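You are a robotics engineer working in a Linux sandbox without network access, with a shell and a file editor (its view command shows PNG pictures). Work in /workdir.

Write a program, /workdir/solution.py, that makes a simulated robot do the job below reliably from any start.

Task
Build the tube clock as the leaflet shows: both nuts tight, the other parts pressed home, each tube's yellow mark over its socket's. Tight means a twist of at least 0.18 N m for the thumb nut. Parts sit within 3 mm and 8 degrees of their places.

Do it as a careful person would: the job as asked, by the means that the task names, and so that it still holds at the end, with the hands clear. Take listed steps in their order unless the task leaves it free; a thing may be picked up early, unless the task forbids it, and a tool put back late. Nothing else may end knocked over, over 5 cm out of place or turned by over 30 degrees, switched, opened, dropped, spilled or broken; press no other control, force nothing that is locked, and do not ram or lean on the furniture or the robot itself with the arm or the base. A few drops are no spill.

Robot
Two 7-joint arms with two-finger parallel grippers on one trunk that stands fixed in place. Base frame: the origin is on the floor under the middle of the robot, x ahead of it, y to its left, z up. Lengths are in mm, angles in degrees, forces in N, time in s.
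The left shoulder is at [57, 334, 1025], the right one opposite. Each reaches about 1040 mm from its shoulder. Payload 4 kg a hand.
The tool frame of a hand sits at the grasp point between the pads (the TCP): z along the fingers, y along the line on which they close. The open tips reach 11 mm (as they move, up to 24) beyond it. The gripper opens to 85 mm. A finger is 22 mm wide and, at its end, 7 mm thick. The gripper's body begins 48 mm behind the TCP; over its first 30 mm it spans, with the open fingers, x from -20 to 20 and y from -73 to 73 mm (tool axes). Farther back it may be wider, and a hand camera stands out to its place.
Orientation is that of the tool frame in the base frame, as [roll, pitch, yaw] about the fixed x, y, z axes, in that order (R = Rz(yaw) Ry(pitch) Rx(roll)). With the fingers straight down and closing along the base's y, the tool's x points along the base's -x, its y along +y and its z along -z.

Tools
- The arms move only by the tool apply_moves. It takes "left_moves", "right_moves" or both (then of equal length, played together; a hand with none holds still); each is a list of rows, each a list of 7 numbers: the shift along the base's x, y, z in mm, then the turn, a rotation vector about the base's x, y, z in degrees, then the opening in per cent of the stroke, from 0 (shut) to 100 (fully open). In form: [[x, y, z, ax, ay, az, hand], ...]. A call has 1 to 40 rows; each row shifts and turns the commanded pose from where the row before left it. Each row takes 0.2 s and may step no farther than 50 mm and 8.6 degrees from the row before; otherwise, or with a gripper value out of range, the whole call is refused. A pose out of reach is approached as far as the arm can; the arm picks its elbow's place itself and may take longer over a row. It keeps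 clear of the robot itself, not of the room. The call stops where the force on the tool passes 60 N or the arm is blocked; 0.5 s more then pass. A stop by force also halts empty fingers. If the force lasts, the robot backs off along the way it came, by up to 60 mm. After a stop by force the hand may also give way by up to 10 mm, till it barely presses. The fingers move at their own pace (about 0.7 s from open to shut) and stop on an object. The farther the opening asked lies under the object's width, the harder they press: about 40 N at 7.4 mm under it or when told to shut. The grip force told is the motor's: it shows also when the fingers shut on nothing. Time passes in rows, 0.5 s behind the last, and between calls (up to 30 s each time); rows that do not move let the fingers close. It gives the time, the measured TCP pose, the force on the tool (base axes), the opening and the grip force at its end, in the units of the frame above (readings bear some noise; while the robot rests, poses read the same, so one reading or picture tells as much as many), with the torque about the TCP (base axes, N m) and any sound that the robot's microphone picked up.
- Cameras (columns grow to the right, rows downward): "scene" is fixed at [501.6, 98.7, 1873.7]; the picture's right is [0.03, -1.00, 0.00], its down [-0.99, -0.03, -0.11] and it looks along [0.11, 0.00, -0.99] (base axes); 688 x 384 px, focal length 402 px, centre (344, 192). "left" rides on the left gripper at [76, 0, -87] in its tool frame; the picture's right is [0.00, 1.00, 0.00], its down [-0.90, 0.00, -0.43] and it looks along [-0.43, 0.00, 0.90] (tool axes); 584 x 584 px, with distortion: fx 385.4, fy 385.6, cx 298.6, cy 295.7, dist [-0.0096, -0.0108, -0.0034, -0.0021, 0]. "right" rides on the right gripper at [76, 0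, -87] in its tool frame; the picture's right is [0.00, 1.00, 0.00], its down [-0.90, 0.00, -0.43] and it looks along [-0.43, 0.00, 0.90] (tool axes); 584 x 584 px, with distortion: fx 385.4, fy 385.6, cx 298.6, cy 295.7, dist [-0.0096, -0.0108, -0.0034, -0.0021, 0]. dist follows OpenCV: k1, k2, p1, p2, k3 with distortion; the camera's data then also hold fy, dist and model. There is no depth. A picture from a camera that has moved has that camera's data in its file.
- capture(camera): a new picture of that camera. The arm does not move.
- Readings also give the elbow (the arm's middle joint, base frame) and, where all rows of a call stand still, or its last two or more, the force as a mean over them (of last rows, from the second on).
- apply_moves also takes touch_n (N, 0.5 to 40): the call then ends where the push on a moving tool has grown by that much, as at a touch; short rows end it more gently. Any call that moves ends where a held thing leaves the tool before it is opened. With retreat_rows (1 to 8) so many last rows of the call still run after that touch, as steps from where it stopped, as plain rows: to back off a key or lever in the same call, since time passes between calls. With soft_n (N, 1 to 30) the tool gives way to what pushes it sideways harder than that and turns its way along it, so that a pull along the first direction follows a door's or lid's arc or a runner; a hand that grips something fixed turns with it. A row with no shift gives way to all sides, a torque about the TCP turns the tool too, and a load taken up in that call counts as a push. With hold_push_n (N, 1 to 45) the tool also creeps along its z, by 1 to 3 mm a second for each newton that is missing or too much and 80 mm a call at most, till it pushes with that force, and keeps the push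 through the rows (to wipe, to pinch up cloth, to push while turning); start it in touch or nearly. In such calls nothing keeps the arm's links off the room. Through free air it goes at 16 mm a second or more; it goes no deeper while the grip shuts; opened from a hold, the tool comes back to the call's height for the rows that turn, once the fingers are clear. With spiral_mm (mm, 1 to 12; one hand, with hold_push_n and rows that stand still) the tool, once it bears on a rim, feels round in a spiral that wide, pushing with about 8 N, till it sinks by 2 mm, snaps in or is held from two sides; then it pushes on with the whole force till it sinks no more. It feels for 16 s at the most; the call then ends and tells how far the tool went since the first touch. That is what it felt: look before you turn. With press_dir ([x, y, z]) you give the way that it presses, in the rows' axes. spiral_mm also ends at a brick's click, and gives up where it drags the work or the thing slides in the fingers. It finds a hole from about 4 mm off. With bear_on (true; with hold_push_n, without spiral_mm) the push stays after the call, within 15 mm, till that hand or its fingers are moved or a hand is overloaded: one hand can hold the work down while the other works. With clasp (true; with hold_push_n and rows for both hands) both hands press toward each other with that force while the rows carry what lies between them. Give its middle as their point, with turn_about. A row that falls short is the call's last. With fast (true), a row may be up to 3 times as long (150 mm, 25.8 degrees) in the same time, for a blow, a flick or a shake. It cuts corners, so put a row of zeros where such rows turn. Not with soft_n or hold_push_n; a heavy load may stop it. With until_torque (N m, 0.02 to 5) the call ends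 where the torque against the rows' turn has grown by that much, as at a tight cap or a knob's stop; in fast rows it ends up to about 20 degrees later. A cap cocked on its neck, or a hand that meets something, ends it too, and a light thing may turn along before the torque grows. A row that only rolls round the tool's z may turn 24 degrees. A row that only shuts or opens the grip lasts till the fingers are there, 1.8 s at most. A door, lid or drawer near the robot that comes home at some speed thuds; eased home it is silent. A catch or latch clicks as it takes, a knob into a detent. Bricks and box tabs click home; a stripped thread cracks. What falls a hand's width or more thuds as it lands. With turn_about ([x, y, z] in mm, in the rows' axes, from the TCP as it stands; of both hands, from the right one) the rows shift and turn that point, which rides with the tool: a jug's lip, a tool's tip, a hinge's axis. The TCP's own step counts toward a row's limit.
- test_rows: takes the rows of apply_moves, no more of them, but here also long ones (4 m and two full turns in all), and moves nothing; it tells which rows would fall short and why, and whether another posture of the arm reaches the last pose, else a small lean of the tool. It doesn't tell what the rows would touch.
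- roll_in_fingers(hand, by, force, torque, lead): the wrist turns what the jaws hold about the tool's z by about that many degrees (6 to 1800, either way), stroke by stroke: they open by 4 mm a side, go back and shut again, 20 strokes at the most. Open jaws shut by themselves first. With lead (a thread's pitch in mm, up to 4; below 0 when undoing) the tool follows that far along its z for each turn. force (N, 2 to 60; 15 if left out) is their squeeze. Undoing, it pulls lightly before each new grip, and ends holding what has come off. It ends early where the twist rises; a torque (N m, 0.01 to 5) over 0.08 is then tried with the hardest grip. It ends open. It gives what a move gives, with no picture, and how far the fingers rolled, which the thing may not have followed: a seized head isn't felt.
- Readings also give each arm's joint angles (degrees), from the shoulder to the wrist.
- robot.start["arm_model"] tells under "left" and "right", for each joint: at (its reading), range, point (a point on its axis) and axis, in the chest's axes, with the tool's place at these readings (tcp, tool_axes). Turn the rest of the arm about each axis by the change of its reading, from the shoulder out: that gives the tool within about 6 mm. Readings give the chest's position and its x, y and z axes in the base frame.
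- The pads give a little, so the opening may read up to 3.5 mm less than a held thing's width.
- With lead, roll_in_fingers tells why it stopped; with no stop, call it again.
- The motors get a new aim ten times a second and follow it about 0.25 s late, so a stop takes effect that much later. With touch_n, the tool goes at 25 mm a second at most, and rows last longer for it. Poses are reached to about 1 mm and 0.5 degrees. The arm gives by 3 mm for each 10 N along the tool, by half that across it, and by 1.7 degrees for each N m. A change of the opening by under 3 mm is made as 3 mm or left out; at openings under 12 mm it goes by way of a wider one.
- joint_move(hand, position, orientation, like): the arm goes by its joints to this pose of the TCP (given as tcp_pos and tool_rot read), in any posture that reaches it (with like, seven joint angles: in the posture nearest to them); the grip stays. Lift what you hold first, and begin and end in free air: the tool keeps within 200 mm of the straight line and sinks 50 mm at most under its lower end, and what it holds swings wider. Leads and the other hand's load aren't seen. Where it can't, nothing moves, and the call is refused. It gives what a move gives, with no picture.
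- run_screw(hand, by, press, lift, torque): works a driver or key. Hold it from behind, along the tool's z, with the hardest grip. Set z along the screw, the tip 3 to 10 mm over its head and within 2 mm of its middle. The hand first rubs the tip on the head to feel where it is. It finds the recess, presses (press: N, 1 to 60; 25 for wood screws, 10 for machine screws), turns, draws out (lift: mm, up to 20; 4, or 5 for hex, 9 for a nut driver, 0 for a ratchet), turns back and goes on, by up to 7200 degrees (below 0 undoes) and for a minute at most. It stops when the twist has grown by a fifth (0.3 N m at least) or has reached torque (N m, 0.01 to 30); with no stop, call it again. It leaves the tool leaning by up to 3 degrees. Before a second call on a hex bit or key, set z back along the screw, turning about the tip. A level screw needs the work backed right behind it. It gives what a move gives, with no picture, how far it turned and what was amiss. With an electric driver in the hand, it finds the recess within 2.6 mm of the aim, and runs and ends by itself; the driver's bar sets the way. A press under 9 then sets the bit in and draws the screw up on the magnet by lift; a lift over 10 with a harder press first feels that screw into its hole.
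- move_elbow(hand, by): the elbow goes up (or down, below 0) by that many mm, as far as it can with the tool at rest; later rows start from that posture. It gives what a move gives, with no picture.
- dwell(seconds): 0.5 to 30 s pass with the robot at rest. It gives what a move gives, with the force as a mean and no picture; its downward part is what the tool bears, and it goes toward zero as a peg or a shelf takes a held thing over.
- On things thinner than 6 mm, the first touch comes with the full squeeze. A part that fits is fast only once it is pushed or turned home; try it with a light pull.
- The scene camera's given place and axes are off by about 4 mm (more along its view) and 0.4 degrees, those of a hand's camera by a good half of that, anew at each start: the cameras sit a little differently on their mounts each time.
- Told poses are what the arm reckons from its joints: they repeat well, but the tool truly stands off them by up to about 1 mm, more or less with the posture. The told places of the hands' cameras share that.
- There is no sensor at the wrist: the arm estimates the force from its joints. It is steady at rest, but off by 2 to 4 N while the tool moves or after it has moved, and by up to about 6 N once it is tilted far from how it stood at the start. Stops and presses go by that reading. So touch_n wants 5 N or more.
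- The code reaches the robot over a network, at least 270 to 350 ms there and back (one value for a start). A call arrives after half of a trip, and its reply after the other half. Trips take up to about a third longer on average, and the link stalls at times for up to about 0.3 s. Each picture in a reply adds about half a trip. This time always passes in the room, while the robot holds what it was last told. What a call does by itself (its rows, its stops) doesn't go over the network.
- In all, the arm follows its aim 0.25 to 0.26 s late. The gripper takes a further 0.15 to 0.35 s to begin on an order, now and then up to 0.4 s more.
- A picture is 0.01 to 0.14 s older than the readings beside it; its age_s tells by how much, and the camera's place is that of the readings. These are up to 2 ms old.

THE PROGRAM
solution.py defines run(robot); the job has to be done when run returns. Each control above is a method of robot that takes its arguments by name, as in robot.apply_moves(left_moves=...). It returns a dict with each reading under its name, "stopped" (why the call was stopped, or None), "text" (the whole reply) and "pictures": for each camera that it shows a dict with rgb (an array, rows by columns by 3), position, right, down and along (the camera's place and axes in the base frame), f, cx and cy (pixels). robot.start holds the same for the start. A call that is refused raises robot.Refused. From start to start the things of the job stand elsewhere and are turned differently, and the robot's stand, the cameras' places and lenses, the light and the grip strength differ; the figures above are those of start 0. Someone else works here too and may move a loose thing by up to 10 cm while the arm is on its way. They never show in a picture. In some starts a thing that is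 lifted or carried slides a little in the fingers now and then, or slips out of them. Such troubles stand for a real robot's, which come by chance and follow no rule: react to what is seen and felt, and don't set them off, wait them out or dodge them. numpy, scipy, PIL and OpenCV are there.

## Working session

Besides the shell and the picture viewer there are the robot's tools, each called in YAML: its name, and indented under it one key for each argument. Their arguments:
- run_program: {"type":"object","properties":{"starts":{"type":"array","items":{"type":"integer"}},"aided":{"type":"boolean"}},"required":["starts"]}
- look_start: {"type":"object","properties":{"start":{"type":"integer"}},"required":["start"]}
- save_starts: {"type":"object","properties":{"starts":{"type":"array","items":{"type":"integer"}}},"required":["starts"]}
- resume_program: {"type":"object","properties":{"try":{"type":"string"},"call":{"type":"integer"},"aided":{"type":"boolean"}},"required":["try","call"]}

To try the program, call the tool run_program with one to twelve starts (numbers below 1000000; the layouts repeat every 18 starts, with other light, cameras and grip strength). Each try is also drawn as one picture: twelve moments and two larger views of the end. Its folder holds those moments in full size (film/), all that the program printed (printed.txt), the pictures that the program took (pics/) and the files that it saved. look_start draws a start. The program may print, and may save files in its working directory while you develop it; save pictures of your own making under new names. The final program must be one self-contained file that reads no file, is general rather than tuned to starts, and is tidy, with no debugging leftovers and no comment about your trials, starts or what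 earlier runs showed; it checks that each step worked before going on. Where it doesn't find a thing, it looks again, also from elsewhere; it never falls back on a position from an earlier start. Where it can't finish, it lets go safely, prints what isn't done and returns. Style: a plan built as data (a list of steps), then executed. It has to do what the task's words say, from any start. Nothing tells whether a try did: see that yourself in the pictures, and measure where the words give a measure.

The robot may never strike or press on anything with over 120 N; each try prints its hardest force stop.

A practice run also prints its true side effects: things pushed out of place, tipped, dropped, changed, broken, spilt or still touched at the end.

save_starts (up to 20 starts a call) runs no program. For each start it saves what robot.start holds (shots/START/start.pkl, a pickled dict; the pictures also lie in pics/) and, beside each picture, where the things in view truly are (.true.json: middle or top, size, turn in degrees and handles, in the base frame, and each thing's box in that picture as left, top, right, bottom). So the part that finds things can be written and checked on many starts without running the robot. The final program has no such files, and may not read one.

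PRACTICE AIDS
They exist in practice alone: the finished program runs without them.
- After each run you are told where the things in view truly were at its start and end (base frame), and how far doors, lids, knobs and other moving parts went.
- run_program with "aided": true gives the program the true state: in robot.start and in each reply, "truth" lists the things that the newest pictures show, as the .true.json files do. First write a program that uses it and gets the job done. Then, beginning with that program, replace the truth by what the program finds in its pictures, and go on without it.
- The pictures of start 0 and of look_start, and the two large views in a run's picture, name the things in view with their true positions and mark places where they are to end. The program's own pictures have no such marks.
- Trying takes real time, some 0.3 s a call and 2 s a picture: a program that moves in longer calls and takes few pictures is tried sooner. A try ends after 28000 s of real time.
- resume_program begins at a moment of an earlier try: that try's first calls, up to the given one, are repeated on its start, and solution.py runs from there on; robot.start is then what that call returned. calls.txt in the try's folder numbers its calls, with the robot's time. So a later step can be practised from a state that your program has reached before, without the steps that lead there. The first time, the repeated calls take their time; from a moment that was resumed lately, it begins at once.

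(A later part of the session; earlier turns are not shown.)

```bash
cd /workdir && cat dev/src/h_plan.py dev/src/h_steps.py
```

```text
# ---------------------------------------------------------------- room for the hand

GAPE, RELEASE, GAPE_PRICES = 16.0, 7.0, {16.0: 0.0, 10.0: 0.4, 6.0: 1.4}


def hand_boxes(width):
    """The middles and half sizes of boxes that enclose the hand at this opening; the first six are the fingers."""
    tip, y = tip_depth(width), width / 2
    one_side = np.array([[(-11, y, tip - 38), (11, y + 7, tip)], [(-6.5, y + 7, tip - 42), (6.5, y + 13.3, tip - 6.5)],
                         [(-14, y + 1, tip - 58), (14, y + 15, tip - 39)], [(-14, y + 15, tip - 58), (14, y + 34, tip - 44)],
                         [(-20, 5, -90), (20, 58 + 0.19 * width, tip - 57)]])
    rest = [[(-20, -20, -100), (20, 20, -47)], [(-38, -42, -150), (38, 42, -97)], [(36, -14, -124), (99, 14, -84)],
            [(-58, -17, -125), (-30, 17, -86)], [(0, -48, -184), (84, 48, -132)], [(-46, -46, -350), (46, 46, -150)]]
    boxes = np.vstack([np.stack([one_side, one_side * (1, -1, 1)], 1).reshape(-1, 2, 3), rest])
    return boxes.mean(1), np.abs(boxes[:, 1] - boxes[:, 0]) / 2


def skin(middle, half, spacing):
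    """Points all over a box."""
    points = lattice(*(np.linspace(-1, 1, int(np.ceil(2 * h / spacing)) + 1) for h in half))
    return middle + half * points[np.abs(points).max(1) == 1]


@functools.lru_cache(None)
def hand_points(width):
    """Points on the fingers, and on the rest of the hand."""
    boxes = list(zip(*hand_boxes(width)))
    return np.vstack([skin(*b, 4.5) for b in boxes[:4]] + [skin(*b, 7) for b in boxes[4:6]]), \
        np.vstack([skin(*b, 15 if b[0][2] > -130 else 25) for b in boxes[6:]])


def hand_hull(width):
    """The boxes that enclose the hand, as a shape."""
    return Shape([box(*zip(middle - half, middle + half), "black", False) for middle, half in zip(*hand_boxes(width))])


def hands_apart(first, first_width, seconds, second_width):
    """The least gap between a hand at one pose and a hand at each of several others."""
    (a, half_a), (b, half_b) = hand_boxes(first_width), hand_boxes(second_width)
    relative = inv(first) @ seconds
    R, p = relative[:, :3, :3], relative[:, :3, 3]
    b_in_a, a_in_b = R @ b.T + p[..., None], R.transpose(0, 2, 1) @ (a.T - p[..., None])
    wide_b, wide_a = np.abs(R) @ half_b.T, np.abs(R).transpose(0, 2, 1) @ half_a.T
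    gaps = np.full((len(seconds), len(a), len(b)), -np.inf)
    for k in range(3):
        np.maximum(gaps, np.abs(b_in_a[:, k, None] - a[:, k, None]) - wide_b[:, k, None] - half_a[:, k, None], out=gaps)
        np.maximum(gaps, np.abs(a_in_b[:, k, :, None] - b[:, k]) - wide_a[:, k, :, None] - half_b[:, k], out=gaps)
    gaps[:, 6:] -= 4
    gaps[:, :, 6:] -= 4
    return gaps.reshape(len(seconds), -1).min(1)


class Room:
    """The free space over the bench, from the heights of the known things and the likely heights of the rest."""

    def __init__(self, known, clutter):
        self.maps, self.widened = {"known": known, "all": np.maximum(known, clutter)}, {}

    def headroom(self, poses, points, margin, which="all"):
        """For each pose, how far its points stay above all that lies within the margin of them."""
        if (margin, which) not in self.widened:
            disc = np.hypot(*np.mgrid[-15:16, -15:16]) * CELL <= margin
            self.widened[margin, which] = cv2.dilate(self.maps[which].astype(np.float32), disc.astype(np.uint8))
        onto_map = np.diag([1 / CELL, 1 / CELL, 1, 1]) @ shift(*-BENCH[:, 0]) @ poses
        points = np.c_[points, np.ones(len(points))].T.astype(np.float32)
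        row, column, z = onto_map[:, :3].transpose(1, 0, 2).astype(np.float32) @ points
        return (z - cv2.remap(self.widened[margin, which], column, row, cv2.INTER_NEAREST, borderValue=0)).min(1)

    def crowding(self, poses, shut, opened):
        """What speaks against a hand that opens and shuts at these poses: 0 with ample room, inf if it would hit."""
        (fingers, body), tips = hand_points(round(min(opened, STROKE))), hand_points(round(shut))[0]
        fingers = np.vstack([fingers, tips[tips[:, 2] > 5]])
        cost = np.zeros(len(poses))
        for which, points, margin, height, price in (
                ("known", fingers, 0, -1, np.inf), ("known", body, 3, 2, np.inf),
                ("known", fingers, 2, 0.8, 1), ("known", body, 7, 4, 3),
                ("all", fingers, 2, 0.8, 8), ("all", body, 7, 4, 5), ("all", fingers, 4.5, 0.8, 0.8),
                ("all", fingers, 9, 0.8, 0.3), ("all", body, 16, 12, 0.6)):
            left = np.flatnonzero(np.isfinite(cost))
            if len(left):
                cost[left[self.headroom(poses[left], points, margin, which) < height]] += price
        return cost


# ---------------------------------------------------------------- ways to hold a part

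ROUND, STANDING = ("nut", "knob", "lamp"), (*MODULES, "nut", "knob")
ALL_ROUND = range(0, 360, 15)
LEANS, FINE_LEANS = (*ALL_ROUND, -22.5, -7.5, 7.5, 22.5), (*ALL_ROUND, *(a + b for a in (0, 180) for b in (-26, -20, -7.5, 7.5, 20, 26)))


def grips(kind):
    """Where pads can hold a kind: turns about its z, width, half length and z span of the faces, aims and bites."""
    if kind in MODULES:
        _, length, width, _ = MODULES[kind]
        return [(turns, 2 * across, along, (0, 10), [5, 8], np.arange(-2.5, 8))
                for turns, across, along in (((0, 180), width, length), ((90, 270), length, width))]
    return {"plate": [((0, 180), 48, 30, (0, 4), [2], (1.5, 4, 6, 8, 10))],
            "nut": [(ALL_ROUND, 25.6, 0, (5, 15), [10], (0, 2, 4, 6, 7.5))],
            "knob": [(ALL_ROUND, 21, 0, (0, 15.5), [8], (-1.5, -0.7, 0.5, 2.5, 4, 5.5, 8))],
            "lamp": [(ALL_ROUND, 11.2, 0, (8, 50), [24, 32, 40], (3.5, 10))],
            "tube": [(ALL_ROUND, 20.2, 0, (8, 19), [9, 13.5, 18], (3.5, 6, 8)),
                     (ALL_ROUND, 18, 0, (19, 59), [34, 41, 48], (3.5, 6, 8, 12)),
                     ((0, 180), 6, 5, (1, 8), [-5, -7], (3, 6)), ((90, 270), 11, 3, (1, 8), [-5, -7], (3, 6))]}[kind]


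def grip_flaw(kind, tool, width, half, span):
    """What speaks against a hold whose pads close along the part's y: little of the faces held, or off centre."""
    def on_pad(xs, zs):
        faces = lattice(xs, [0], zs)
        x, _, z = put(inv(tool), faces).T
        return faces, np.minimum(11 - np.abs(x), 18.75 - np.abs(z - tip_depth(width) + 18.75))
    on_peg = kind == "tube" and span[0] < 8
    if kind == "tube" and width < 20 and on_pad((-10, 0, 10) if on_peg else [0], np.arange(8, 19.1))[1].max() > -1.9:
        return np.inf
    faces, inside = on_pad(np.arange(-half, half + 0.1), np.arange(span[0] + 0.5, span[1]))
    held = np.clip(inside / (2 if half else 5), 0, 1)
    height = span[1] - span[0]
    enough = held.sum() / (height * min(20 if kind == "plate" else 15, 2 * half) if half else min(0.75 * height, 18))
    if enough < 0.3:
        return np.inf
    return 3 * max(1 - enough, 0) + 0.12 * abs(held @ faces[:, 0] / held.sum()) + 1.5 * on_peg


class Holds:
    """The ways to hold a kind of part: the tool's poses in its frame, with the widths and what speaks against them."""

    def __init__(self, kind):
        hull, table = Solid(SHAPES[kind].corners, "", False), []
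        for turns, width, half, span, aims, bites in grips(kind):
            fingers, body = hand_points(round(width))
            behind = np.vstack([fingers[fingers[:, 2] < tip_depth(width) - 40], body])
            for lean, aim, bite in itertools.product(FINE_LEANS if kind in MODULES else LEANS, aims, bites):
                tool = shift(z=aim) @ turn("y", 180 + lean) @ shift(z=bite - tip_depth(width))
                flaw = grip_flaw(kind, tool, width, half, span)
                if np.isfinite(flaw) and hull.distance(put(tool, behind)).min() > 2:
                    table += [(turn("z", spin) @ tool, width, flaw, len(table)) for spin in turns]
        for bite, roll in itertools.product((4, 6), (-90, 90)) if kind == "tube" else ():
            end_to_end = shift(z=35) @ turn("y", 90) @ turn("z", roll) @ shift(z=bite - tip_depth(70))
            table += [(turn("z", spin) @ end_to_end, 70, 3.0, len(table)) for spin in ALL_ROUND]
        self.tools, self.widths, self.flaws, self.families = map(np.array, zip(*table))


HOLDS = functools.lru_cache(None)(Holds)


def downward(yaw=0.0, lean=0.0):
    """The tool pointing down, with its camera towards the yaw and its fingers leaning that way."""
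    return turn("z", yaw) @ turn("y", -lean) @ frame(np.diag([1.0, -1, -1]))


def tilt(poses):
    """How far the tool is from pointing straight down, in degrees."""
    return np.degrees(np.arccos(np.clip(-poses[..., 2, 2], -1, 1)))


def reach_cost(arm, room, poses, widths, gape, steepest):
    """What speaks against working at these poses with the fingers that much wider than the widths."""
    cost = np.where(tilt(poses) > steepest, np.inf, arm.strain(poses) + (tilt(poses) / 35) ** 2)
    for width in np.unique(widths):
        some = np.flatnonzero(np.isfinite(cost) & (widths == width))
        cost[some] += room.crowding(poses[some], width, width + gape)
    return cost


def levelled(kind, T):
    """The pose of a round part, turned a little about its axis so that one of its holds closes level."""
    if kind not in (*ROUND, "tube") or abs(T[2, 2]) > 0.995:
        return T
    return T @ turn("z", (np.degrees(np.arctan2(T[2, 1], T[2, 0])) + 7.5) % 15 - 7.5)


def best(costs, count):
    order = np.argsort(costs)[:count]
    return order[np.isfinite(costs[order])]


def resting(kind):
    """The attitudes in which a part stays put on the mat, or rocks upright, each with its lowest point at z = 0."""
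    on_side = [turn("x", 90) @ turn("z", roll) for roll in range(45, 316, 15)]
    on_end = [np.eye(4), turn("x", 180), *(turn("x", 25) @ turn("z", spin) for spin in ALL_ROUND)]
    ways = {"plate": [np.eye(4)], "nut": on_end, "knob": on_end, "lamp": on_side,
            "tube": on_side}.get(kind) or [turn("x", roll) for roll in (0, 90, 180, 270)]
    return np.array([shift(z=-put(way, SHAPES[kind].corners)[:, 2].min()) @ way for way in ways])


def laying(ways, tools, widths, least):
    """For each hold and each resting attitude, what speaks against laying the part down that way."""
    ups = ways[:, 2, :3] @ tools[:, :3, :3]
    clear = tools[:, :3, 3] @ ways[:, 2, :3].T + ways[:, 2, 3]
    for width in np.unique(widths):
        middles, halves = map(np.vstack, zip(hand_boxes(width), hand_boxes(min(width + GAPE, STROKE))))
        some = widths == width
        clear[some] += (ups[some] @ middles.T - np.abs(ups[some]) @ halves.T).min(-1)
    slant = np.degrees(np.arccos(np.clip(-ups[..., 2], -1, 1)))
    return np.where((clear > least) & (slant < 53), (slant / 45) ** 2, np.inf)


def anyhow(arm):
    """Of the attitudes that the hand can give its part near the mat, the one from which the part has least far to fall."""
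    points = np.vstack([arm.part.shape.corners, put(inv(arm.grasp), np.vstack(hand_points(round(arm.held))))])
    ways = [downward(0, lean) @ frame(arm.grasp[:3, :3]) for lean in range(-50, 51, 10)]
    ways = [shift(z=-put(way, points)[:, 2].min()) @ way for way in ways]
    return min(ways, key=lambda way: middle(arm.part.kind, way)[2])


Pick = collections.namedtuple("Pick", "cost arm hold tool gape")


class Route:
    """The cheapest way for a part to its seat: straight there, from hand to hand, or laid down and taken anew."""

    HAND_OVER, SET_DOWN, DETOUR = 4.0, 4.5, 13.0

    def __init__(self, arms, kind, goal, room, detours=0):
        self.arms, self.kind, self.goal, self.room, self.holds = arms, kind, goal, room, HOLDS(kind)
        holds, seats, self.ways = self.holds, {}, resting(kind)
        for arm in arms:
            costs = self.seating(arm, goal @ holds.tools, holds.widths)
            if kind in ROUND:
                costs = np.array(ndimage.minimum(costs, holds.families, holds.families))
            seats[arm] = costs + holds.flaws ** 2
        lying = laying(self.ways, holds.tools, holds.widths, 0.8)
        self.anew = np.full(len(self.ways), np.inf if kind == "plate" else self.DETOUR * (1 + detours))
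        self.upright = {arm: (lying[:, 0] + holds.flaws + seats[arm]).min() for arm in arms}
        if kind in STANDING:
            standing = self.ways[:, 2, 2] > 0.9
            self.anew[standing] = self.SET_DOWN + min(self.upright.values()) + 20 * (1 - self.ways[standing, 2, 2])
        self.onward = {arm: holds.flaws + np.minimum(seats[arm], (lying + self.anew).min(1)) for arm in arms}

    def seating(self, arm, poses, widths):
        cost = reach_cost(arm, self.room, poses, widths, RELEASE, 4 if self.kind == "nut" else 48)
        cost += arm.strain(shift(z=25) @ poses) / 4
        if self.kind == "tube":
            eyes = unit((poses[:, :3, :3] @ MOUNT[:3, 3] + poses[:, :3, 3] - self.goal[:3, 3]) @ self.goal[:3, :2])
            cost += np.clip(eyes[:, 1] + 0.55, 0, 0.7) + 3 * (widths > 19)
        return cost

    def seat_now(self, arm, tool, width):
        """The cost of seating the part from this hold, and its turn about its own z in the seat."""
        spins = np.array([turn("z", spin) for spin in (range(0, 360, 10) if self.kind in ROUND else [0])])
        costs = self.seating(arm, self.goal @ spins @ tool, np.full(len(spins), width))
        return costs.min(), spins[costs.argmin()]

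    def passing(self, tool, width, some, least=1.5):
        """What speaks against passing the part from this hold to each of some holds of the table."""
        tools, widths = self.holds.tools[some], self.holds.widths[some]
        facing = -tools[:, :3, 2] @ tool[:3, 2]
        apart = np.where((facing > -0.35) & (widths < 60), 99.0, 0.0)
        for other in np.unique(widths):
            for gape in (0, GAPE):
                left = np.flatnonzero((widths == other) & (apart > least))
                if len(left):
                    gaps = hands_apart(tool, min(width + gape, STROKE), tools[left], other + gape)
                    apart[left] = np.minimum(apart[left], gaps)
        cost = self.HAND_OVER + 0.3 * np.clip(8 - apart, 0, None) + 4 * np.clip(-facing, 0, None)
        return np.where(apart > least, cost, np.inf)

    def hand_over(self, arm, tool, width, twice=False, limit=np.inf):
        """The cost from here on if the other hand takes the part, and the hold in which it does."""
        holds, onward = self.holds, self.onward[arm.partner]
        useful = np.where(onward < min(limit - self.HAND_OVER, self.DETOUR), onward, np.inf)
        some = np.flatnonzero(holds.flaws < 0.6)[::11] if twice else best(useful, 400 if self.kind == "tube" else 1500)
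        costs = self.passing(tool, width, some) + (holds.flaws[some] if twice else onward[some])
        if twice:
            some, costs = some[best(costs, 50)], costs[best(costs, 50)]
            for n, k in enumerate(some):
                costs[n] += self.hand_over(arm.partner, holds.tools[k], holds.widths[k], limit=limit - costs[n])[0]
                limit = min(limit, costs[n])
        return (costs.min(), some[costs.argmin()]) if len(some) else (np.inf, None)

    def next_move(self, arm, tool, width, flaw):
        """What to do with a part in this hold, and the detail of it."""
        seating, spin = self.seat_now(arm, tool, width)
        lying = laying(self.ways, tool[None], np.array([width]), -1.0)[0] + self.anew
        moves = [(seating + flaw ** 2, "seat", spin), (lying.min(), "lay down", self.ways[lying.argmin()])]
        for twice in (False, True):
            cost, hold = self.hand_over(arm, tool, width, twice, min(move[0] for move in moves))
            moves.append((cost, "pass", hold))
        cost, move, detail = min(moves, key=lambda move: move[0])
        return (move, detail) if np.isfinite(cost) else ("lay down", anyhow(arm))

    def pick(self, T, room, favoured=None):
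        """The best way to take the part from the pose T. A favoured tool pose is kept if it can be."""
        holds, poses, found = self.holds, levelled(self.kind, T) @ self.holds.tools, (np.inf, None, None)
        extra = 6 * np.abs(poses[:, 2, 1]) * (self.kind in (*ROUND, "tube"))
        if favoured is not None:
            extra += 0.5 * np.linalg.norm(poses[:, :3, :3] - favoured[:3, :3], axis=(1, 2))
        gapes = {arm: np.array([reach_cost(arm, room, poses, holds.widths, gape, 62) + price
                                for gape, price in GAPE_PRICES.items()]) for arm in self.arms}
        costs = {arm: gapes[arm].min(0) + extra for arm in self.arms}
        for arm in self.arms:
            k = (costs[arm] + self.onward[arm]).argmin()
            found = min(found, (costs[arm][k] + self.onward[arm][k], arm, k), key=lambda way: way[0])
        for twice, count in ((False, 90), (True, 4)):
            for arm in self.arms:
                order = best(costs[arm] + holds.flaws, len(poses))
                if self.kind in ROUND:
                    order = order[np.sort(np.unique(holds.families[order], return_index=True)[1])]
                for k in order[:count]:
                    cost = costs[arm][k] + holds.flaws[k]
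                    if cost + self.HAND_OVER * (1 + twice) < found[0]:
                        cost += self.hand_over(arm, holds.tools[k], holds.widths[k], twice, found[0] - cost)[0]
                        found = min(found, (cost, arm, k), key=lambda way: way[0])
        cost, arm, k = found
        return Pick(cost, arm, k, poses[k], list(GAPE_PRICES)[gapes[arm][:, k].argmin()]) if arm else Pick(*found, None, 0)


def meeting(giver, kind, tools, widths, room):
    """Where the part is to be as it passes between these two holds: low down, and easy for both arms."""
    across = unit(tools[0][:3, 2] - tools[1][:3, 2])
    square = frame(axes_zy((0, -giver.side, 0), UP) @ axes_zy(across, (0.37, 0.53, 0.76)).T) @ shift(*-SHAPES[kind].centre)
    slants, places = lattice((-25, 0, 25), (-20, 0, 20), ALL_ROUND), lattice((570, 640), (-150, -50, 50), (870, 910, 960, 1020))
    turns = np.array([turn("z", a) @ turn("x", b) @ turn("y", c) @ square for a, b, c in slants])
    poses = (np.array([shift(*place) for place in places])[:, None] @ turns).reshape(-1, 4, 4)
    cost = np.add.outer(places[:, 2] / 150, np.abs(slants[:, :2]).sum(1) / 150).ravel()
    for arm, tool in zip((giver, giver.partner), tools):
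        cost += arm.strain(poses @ tool, 2) + arm.strain(poses @ tool @ shift(z=-60), 2)
        cost += np.abs(arm.posture(poses @ tool)[0][:, 6] - arm.joints[6]) / 900
    for k in best(cost, 2000):
        if all(room.headroom((poses[k] @ tool @ shift(z=back))[None], np.vstack(hand_points(round(min(width + GAPE, STROKE)))), 24)[0] > 20
               for tool, width in zip(tools, widths) for back in (0, -60)):
            return poses[k]
    raise Trouble("the hands can't meet")


def vantages(arm, kind, T, tools, width, base, room):
    """Poses, best first, from which a free hand sees a part at T while the other hand works at the poses 'tools'."""
    sights = lattice((190, 225, 260, 300, 360, 430), (18, 30, 44), ALL_ROUND)
    cameras = np.array([shift(*put(T, (0, 0, 15))) @ turn("z", yaw) @ turn("y", 90 + dip) @ shift(z=-far) for far, dip, yaw in sights])
    poses = (cameras[:, None] @ np.array([turn("z", roll) @ inv(MOUNT) for roll in range(0, 360, 30)])).reshape(-1, 4, 4)
    wrists = poses[:, :3, 3] - WRIST_TO_TCP * poses[:, :3, 2]
    aside = arm.side * (wrists[:, 1] - put(tools[0], (0, 0, -WRIST_TO_TCP))[1])
    cost = arm.strain(poses, 2) + np.abs(arm.posture(poses)[0][:, 6] - arm.joints[6]) / 400 + (tilt(poses) / 90) ** 2
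    cost[(wrists[:, 0] < 230) | (aside < 130) | (tilt(poses) > 75)] = np.inf
    left = np.flatnonzero(np.isfinite(cost))
    if not len(left):
        return []
    apart = np.min([hands_apart(tool, width + RELEASE, poses[left], STROKE) for tool in tools], 0)
    cost[left[(apart < 24) | (room.headroom(poses[left], np.vstack(hand_points(STROKE)), 22) < 15)]] = np.inf
    poses, cost = poses.reshape(len(sights), -1, 4, 4), cost.reshape(len(sights), -1)
    rolls, own = cost.argmin(1), unit(T[:3, 3] - (tools[0] @ MOUNT)[:3, 3])
    cost = cost.min(1) + sights[:, 0] / 200 + 1.5 * np.abs(cameras[:, :3, 2] @ own)
    cost += 6 * np.clip(0.85 - cameras[:, :3, 2] @ T[:3, 1], 0, 0.6) * (kind == "tube")
    some, screens = best(cost, 40), [(hand_hull(width), tools[0]), base]
    for k in some:
        eye = cameras[k, :3, 3]
        for shape, weight in ((SHAPES[kind], 3), (MARK, 3 * (kind == "tube"))):
            points = put(T, shape.outline(put(inv(T), eye), 2.0)[0])
            cost[k] += weight * hidden(points, eye, screens).mean()
    return [poses[k, rolls[k]] for k in some[np.argsort(cost[some])]]


def shove(route, T, room, bench):
    """A push by the shut fingers that frees a hemmed-in part: the arm, and the tool's poses at its start and end."""
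    shape, runs, pushes = SHAPES[route.kind], np.arange(0, 150, 10), []
    body, centre = put(T, shape.corners), put(T, shape.centre)
    core = shape.centre + 0.7 * (shape.corners - shape.centre)
    for yaw in range(0, 360, 5):
        way, across = turn("z", yaw)[:3, :2].T
        if route.kind in ("tube", "lamp") and abs(way @ T[:3, 2]) < 0.9:
            continue
        moves = np.array([shift(*run * way) for run in runs])
        level = bench.ground[bench.cells(centre + (runs[:, None] + 10) * way)] == bench.ground[bench.cells(centre)]
        free = np.cumprod(level & (room.headroom(shift(*12 * way) @ moves @ T, core, 0) > 0)) > 0
        rear = body[body @ way < (body @ way).min() + 4].mean(0)
        behind = (*(rear - 20 * way)[:2], body[:, 2].min() + 3 + tip_depth(0))
        for arm, aside, roll in itertools.product(route.arms, range(-8, 9, 2), (-90, 90)):
            start = shift(*behind + aside * across) @ downward(yaw + roll)
            costs = np.maximum.accumulate(reach_cost(arm, room, moves @ start, 0 * runs, 0, 10)) + abs(aside) / 5
            pushes += [(costs[k] + runs[k] / 50, arm, start, runs[k] * way) for k in range(3, len(runs), 2) if free[k]]
    found, tried = (np.inf, None), []
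    for cost, arm, start, move in sorted(pushes, key=lambda push: push[0]):
        if cost < min(found[0] - 5, 12) and len(tried) < 14 and all(np.linalg.norm(move - other) > 15 for other in tried):
            tried.append(move)
            cost += route.pick(shift(*move - 12 * unit(move)) @ T, room).cost
            found = min(found, (cost, arm, start, shift(*move) @ start), key=lambda push: push[0])
    if np.isinf(found[0]):
        raise Trouble(f"the {route.kind} lies where the fingers can't get at it")
    return found[1:]
# ---------------------------------------------------------------- the plan

# fit: how the part is fixed; place: where its foot ends, in the base's frame;
# entry: how far above that it meets the base if it is off centre; catch: how far above that if it is not.
Step = collections.namedtuple("Step", "name kind fit place entry catch")
PLAN = [*(Step(f"{kind} module", kind, "press", (MODULES[kind][0], REAR_Y, 32.2), 6.0, 1.8) for kind in MODULES),
        Step("cover plate", "plate", "lay", (0.0, REAR_Y, 58.3), 16.7, 0.0),
        *(Step(f"thumb nut {n}", "nut", "screw", (x, REAR_Y, 62.3), 12.7, 6.0) for n, x in enumerate(POST_XS, 1)),
        *(Step(f"knob {n}", "knob", "press", (x, REAR_Y, 64.2), 10.7, 2.5) for n, x in enumerate(SHAFT_XS, 1)),
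        *(Step(f"lamp {n}", "lamp", "press", (x, SOCKET_Y, 32.2), 8.0, 2.0) for n, x in enumerate(LAMP_XS, 1)),
        *(Step(f"tube {n}", "tube", "press", (x, SOCKET_Y, 32.2), 8.0, 2.0) for n, x in enumerate(TUBE_XS, 1))]
```

```bash
cd /workdir && cat dev/src/0_head.py dev/src/e_kit.py dev/src/i_world.py
```

```text
import collections
import contextlib
import copy
import functools
import itertools

import cv2
import numpy as np
from scipy import ndimage
from scipy.spatial import ConvexHull
from scipy.spatial.transform import Rotation

# ---------------------------------------------------------------- the kit
# Every part has z up and its front towards -y as it sits in the finished clock, with z = 0 at its foot.

MAT_Z, MAT_THICKNESS, BENCH = 762.0, 12.0, np.array([[430.0, 940.0], [-620.0, 700.0]])
BOARD_Z, SOCKET_Z, SOCKET_Y, REAR_Y, PLATE_SUPPORT, RACK_HOLES = 30.0, 40.2, -31.0, 26.0, 12.0, 9.0
TUBE_XS, LAMP_XS = (-102.5, -73.5, -14.5, 14.5, 73.5, 102.5), (-44.0, 44.0)
POST_XS, SHAFT_XS = (-108.0, 108.0), (-31.0, 31.0)
MODULES = {"driver": (-63.0, 17, 12, "green"), "timer": (0.0, 14, 14, "navy"), "power": (63.0, 16, 10, "red")}


def about(middle, half):
    return middle - half, middle + half


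def socket_shape(x, half, radius):
    middles = lattice(about(x, half - radius), about(SOCKET_Y, half - radius), (BOARD_Z + radius, SOCKET_Z - 0.05 - radius))
    return Solid((middles[:, None] + radius * unit(lattice(*[(-1, 0, 1)] * 3))).reshape(-1, 3), "white")


def base_shape():
    solids = [box(128, 58, (0, 28.4), "brown", False), box(122.1, 52.8, (28.4, BOARD_Z), "black", False)]
    rim = (SOCKET_Z - 0.05, SOCKET_Z)
    for x in TUBE_XS:
        solids += [socket_shape(x, 11.45, 2.4), box(about(x, 5.75), about(SOCKET_Y, 3.3), rim, "hole")]
    for x in LAMP_XS:
        solids += [socket_shape(x, 7, 1.7), lathe([(3.2, z) for z in rim], "hole", (x, SOCKET_Y))]
    for x in POST_XS:
        solids += [lathe([(6, BOARD_Z), (6, 58.3)], "brass", (x, REAR_Y), 6, phase=30),
                   lathe([(3, 58.3), (3, 74), (2, 75)], "silver", (x, REAR_Y), 16)]
    for x in SHAFT_XS:
        solids += [box(about(x, 6.2), about(REAR_Y, 6.2), (BOARD_Z, 42), "green"),
                   lathe([(4.5, 42), (4.5, 64)], "silver", (x, REAR_Y), 16),
                   lathe([(2.9, 64), (2.9, 74.2), (2.2, 74.9)], "silver", (x, REAR_Y), 16)]
    for x, length, width, colour in MODULES.values():
        solids.append(box(about(x, length + 2), about(REAR_Y, width + 2), (BOARD_Z, BOARD_Z + 0.05), colour))
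        for y in about(REAR_Y, width - 3.5):
            solids += [box(about(x, length - 2), about(y, 2.4), (BOARD_Z + 0.1, 32.2), "black"),
                       box(about(x, length - 4), about(y, 0.7), (32.2, 38.2), "brass", False)]
    return Shape(solids)


def module_shape(name, *fittings):
    _, length, width, colour = MODULES[name]
    solids = [box(length, width, (8.5, 10), colour), *fittings]
    for y in about(0, width - 3.5):
        solids += [box(length - 1.05, about(y, 3.5), (0, 8.5), "black"),
                   box(length - 3.9, about(y, 1.05), (-0.05, 0), "black")]
    return Shape(solids)


def tube_shape():
    peg = [(sx * (5.5 - cut), sy * (3 - cut), z) for sx in (-1, 1) for sy in (-1, 1)
           for cut, z in ((1.1, 0), (0, 1.8), (0, 8))]
    return Shape([Solid(peg, "black"), lathe([(10.1, 8), (10.1, 19)], "black"),
                  box(3, (-10.6, -9), (10.5, 16.5), "yellow"),
                  *(lathe([(7.9, z - 0.3), (7.9, z + 0.3)], "mica") for z in (21, 57)),
                  lathe([(8.2, 19), (8.2, 58)], "smoke", edges=False),
                  lathe([(9, 19), (9, 59), (6.5, 65), (1, 70)], "clear", sides=16, edges=False)])


def plate_shape():
    holes = [lathe([(radius, 4), (radius, 4.03)], "black", (x, 0)) for xs, radius in ((POST_XS, 3.5), (SHAFT_XS, 5.15))
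             for x in xs]
    return Shape([box(122, 24, (0, 4), "brass"), *holes])


SHAPES = {
    "driver": module_shape("driver", box((-14.4, 3.7), 3.5, (10, 12.2), "black"), box((9.5, 14.5), 6, (10, 15.3), "white")),
    "timer": module_shape("timer", lathe([(7.5, 10), (7.5, 13.8)], "silver", (-4, 0)),
                          box((7, 11), 4, (10, 12), "black")),
    "power": module_shape("power", box((-12.5, -1.7), 5.4, (10, 16), "yellow"),
                          lathe([(4.9, 10), (4.9, 21.1), (4.3, 21.7)], "black", (8, 0))),
    "plate": plate_shape(),
    "nut": Shape([lathe([(7, 0), (7, 5)], "mirror"), lathe([(12.8, 5), (12.8, 15)], "mirror"),
                  lathe([(3.15, -0.05), (3.15, 0)], "hole"), lathe([(3.15, 15), (3.15, 15.05)], "hole")]),
    "knob": Shape([lathe([(11, 0), (9.95, 15.5), (8.5, 17)], "black"), lathe([(7.6, 17), (7.6, 17.2)], "yellow"),
                   lathe([(3, -0.05), (3, 0)], "black")]),
    "lamp": Shape([lathe([(2.2, 0), (3, 1.2), (3, 8)], "black", sides=16), lathe([(5.7, 8), (5.7, 22)], "black"),
                   lathe([(5.5, 22), (5.5, 49.7), (4.5, 51.6), (3, 53.8)], "orange")]),
    "tube": tube_shape(),
    "rack": Shape([box(95.8, 15.3, (0, 13), "black")]),
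}
LOOKS = {kind: Looks(shape) for kind, shape in SHAPES.items()}
BASE = base_shape()
MARK = Shape([solid for solid in SHAPES["tube"].solids if solid.colour == "yellow"])
PLATE_HOLES = Shape(SHAPES["plate"].solids[1:])
BARE_TUBE = Shape([solid for solid in SHAPES["tube"].solids[1:] if solid.colour != "yellow"])

# ---------------------------------------------------------------- what is known of the bench

class Thing:
    def __init__(self, kind, pose, sureness=1.0):
        self.kind, self.pose, self.sureness = kind, pose, sureness

    @property
    def shape(self):
        return SHAPES[self.kind]


class World:
    """Where the base, the seated parts and the loose things are."""

    def __init__(self):
        self.bench, self.base, self.clutter = None, None, None
        self.loose, self.seated, self.bumps = [], {}, []
        self.rebuild()

    def assembly(self, but=None):
        """The shape of the base with the parts that sit in it, leaving out that of one step."""
        return Shape(BASE.solids + [solid.moved(shift(*step.place) @ spin, step.fit == "press")
                                    for step, spin in self.seated.items() if step != but for solid in SHAPES[step.kind].solids])

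    def rebuild(self):
        SHAPES["base"] = self.assembly()
        LOOKS["base"] = Looks(SHAPES["base"])

    def things(self, but=None):
        return [(thing.shape, thing.pose) for thing in (self.base, *self.loose) if thing is not but]

    def seat(self, step):
        return self.base.pose @ shift(*step.place)

    def room(self, but=None, step=None):
        """The free space, leaving out one loose thing, or what a step's part is to cover."""
        known = self.bench.with_things(self.bench.ground, self.things(but) + self.bumps)
        if step:
            seat = self.seat(step)
            known = np.minimum(known, np.where(self.bench.footprint([(SHAPES[step.kind], seat)], 0), seat[2, 3], np.inf))
        return Room(known, self.clutter)

    def rest(self, kind):
        """The heights that a thing of this kind may lie on."""
        if kind in ("base", "rack", "plate"):
            return self.bench.ground + (PLATE_SUPPORT if kind == "plate" else 0)
        under = [(thing.shape, shift(z=-RACK_HOLES * (kind == "lamp" and thing.kind == "rack")) @ thing.pose)
                 for thing in (self.base, *self.loose) if thing.kind in ("base", "plate", "rack")]
        return ndimage.grey_opening(self.bench.with_things(self.bench.ground, under), 8)

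    def rested(self, kind, T, views):
        """The pose drawn onto the ground, if the thing lies flat on level ground."""
        shape = SHAPES[kind]
        under = self.rest(kind)[self.bench.cells(put(T, shape.centre + 0.7 * (shape.hull - shape.centre)))]
        axis = T[:3, 2] * (1, 1, 0) if kind == "tube" else UP * np.sign(T[2, 2])
        slant = 20 if kind in ROUND else -1 if kind in MODULES and T[2, 2] < 0 else 7
        if np.ptp(under) > 1 or angle(T[:3, 2], axis) > slant or abs(put(T, shape.hull)[:, 2].min() - under[0]) > 4:
            return T
        level = turn(np.cross(T[:3, 2], axis), angle(T[:3, 2], axis))
        flat = shift(*middle(kind, T)) @ level @ shift(*-middle(kind, T)) @ T
        flat[2, 3] += under[0] - put(flat, shape.corners)[:, 2].min()
        spin = np.outer(*[np.r_[0, 0, 0, flat[:3, 2]]] * 2)
        prior = np.linalg.inv(np.diag([9, 9, 0.1, 0.1, 0.1, 16]) + 25 * spin)
        return fit_edges(shape, flat, views, prior, (5, 4, 3, 2, 2), 1.0)[0]

    def take_stock(self, views, wanted):
        """Finds the base and so many loose things of each kind in pictures of the whole bench."""
        bench = self.bench = self.bench or Bench(views)
        near, self.loose = bench.footprint([(Shape([bench.mat]), np.eye(4))], 130) & bench.on_table, []
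        for kind, count in wanted.items():
            occupied, bulky = bench.occupied(views), SHAPES[kind].radius > 50
            where = near & ndimage.binary_dilation(occupied, iterations=3)
            if not bulky:
                deep = ndimage.distance_transform_edt(ndimage.binary_closing(occupied), CELL) > 21
                where = near & (ndimage.distance_transform_edt(~deep, CELL) > 10)
            leads = bench.search(kind, views, where, self.rest(kind), count)[:count] if count else []
            if kind == "base" and not (leads and leads[0][1] > 0.5):
                raise Trouble("the clock's base isn't in view")
            found = [Thing(kind, T, sureness) for T, sureness in leads if sureness > 0.45]
            if kind == "base":
                self.base = found[0]
            else:
                self.loose += found
            for thing in found:
                thing.pose = self.facing(kind, thing.pose)
                explain(views, thing.shape, thing.pose)
                if kind in ("base", "plate") or kind == "knob" and thing.sureness > 0.7:
                    near &= ~bench.footprint([(thing.shape, thing.pose)], 2)
        self.clutter = bench.clutter(views, self.things())

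    def locate(self, thing, views, radius):
        """Looks for a loose thing within the radius of where it was; tells how sure the find is."""
        kind, views = thing.kind, [copy.copy(view) for view in views]
        for view in views:
            view.bins = view.bins.copy()
        for shape, T in self.things(thing):
            explain(views, shape, T)
        T = settle(kind, thing.pose, views, 2.5, 8)
        fits = [(T, merit(kind, T, views) - self.bench.oddness(kind, T, self.rest(kind)) + 0.03)]
        where = self.bench.around(middle(kind, thing.pose), radius)
        fits += self.bench.candidates(kind, views, where, self.rest(kind), 1 if radius < 20 else 6)
        others = [middle(kind, other.pose) for other in self.loose if other.kind == kind and other is not thing]
        fits = [fit for fit in fits if all(np.linalg.norm(middle(kind, fit[0]) - p) > 14 for p in others)] or fits
        T = self.rested(kind, max(fits, key=lambda fit: fit[1])[0], views)
        T = spun(T, views)[0] if kind == "tube" else T
        return self.facing(kind, T), merit(kind, T, views[-1:])

    def facing(self, kind, T):
        """The pose; for the plate, whose ends are alike, the one that is nearer to its pose in the clock."""
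        return T @ turn("z", 180 * (kind == "plate" and T[:3, 0] @ self.base.pose[:3, 0] < 0))
```

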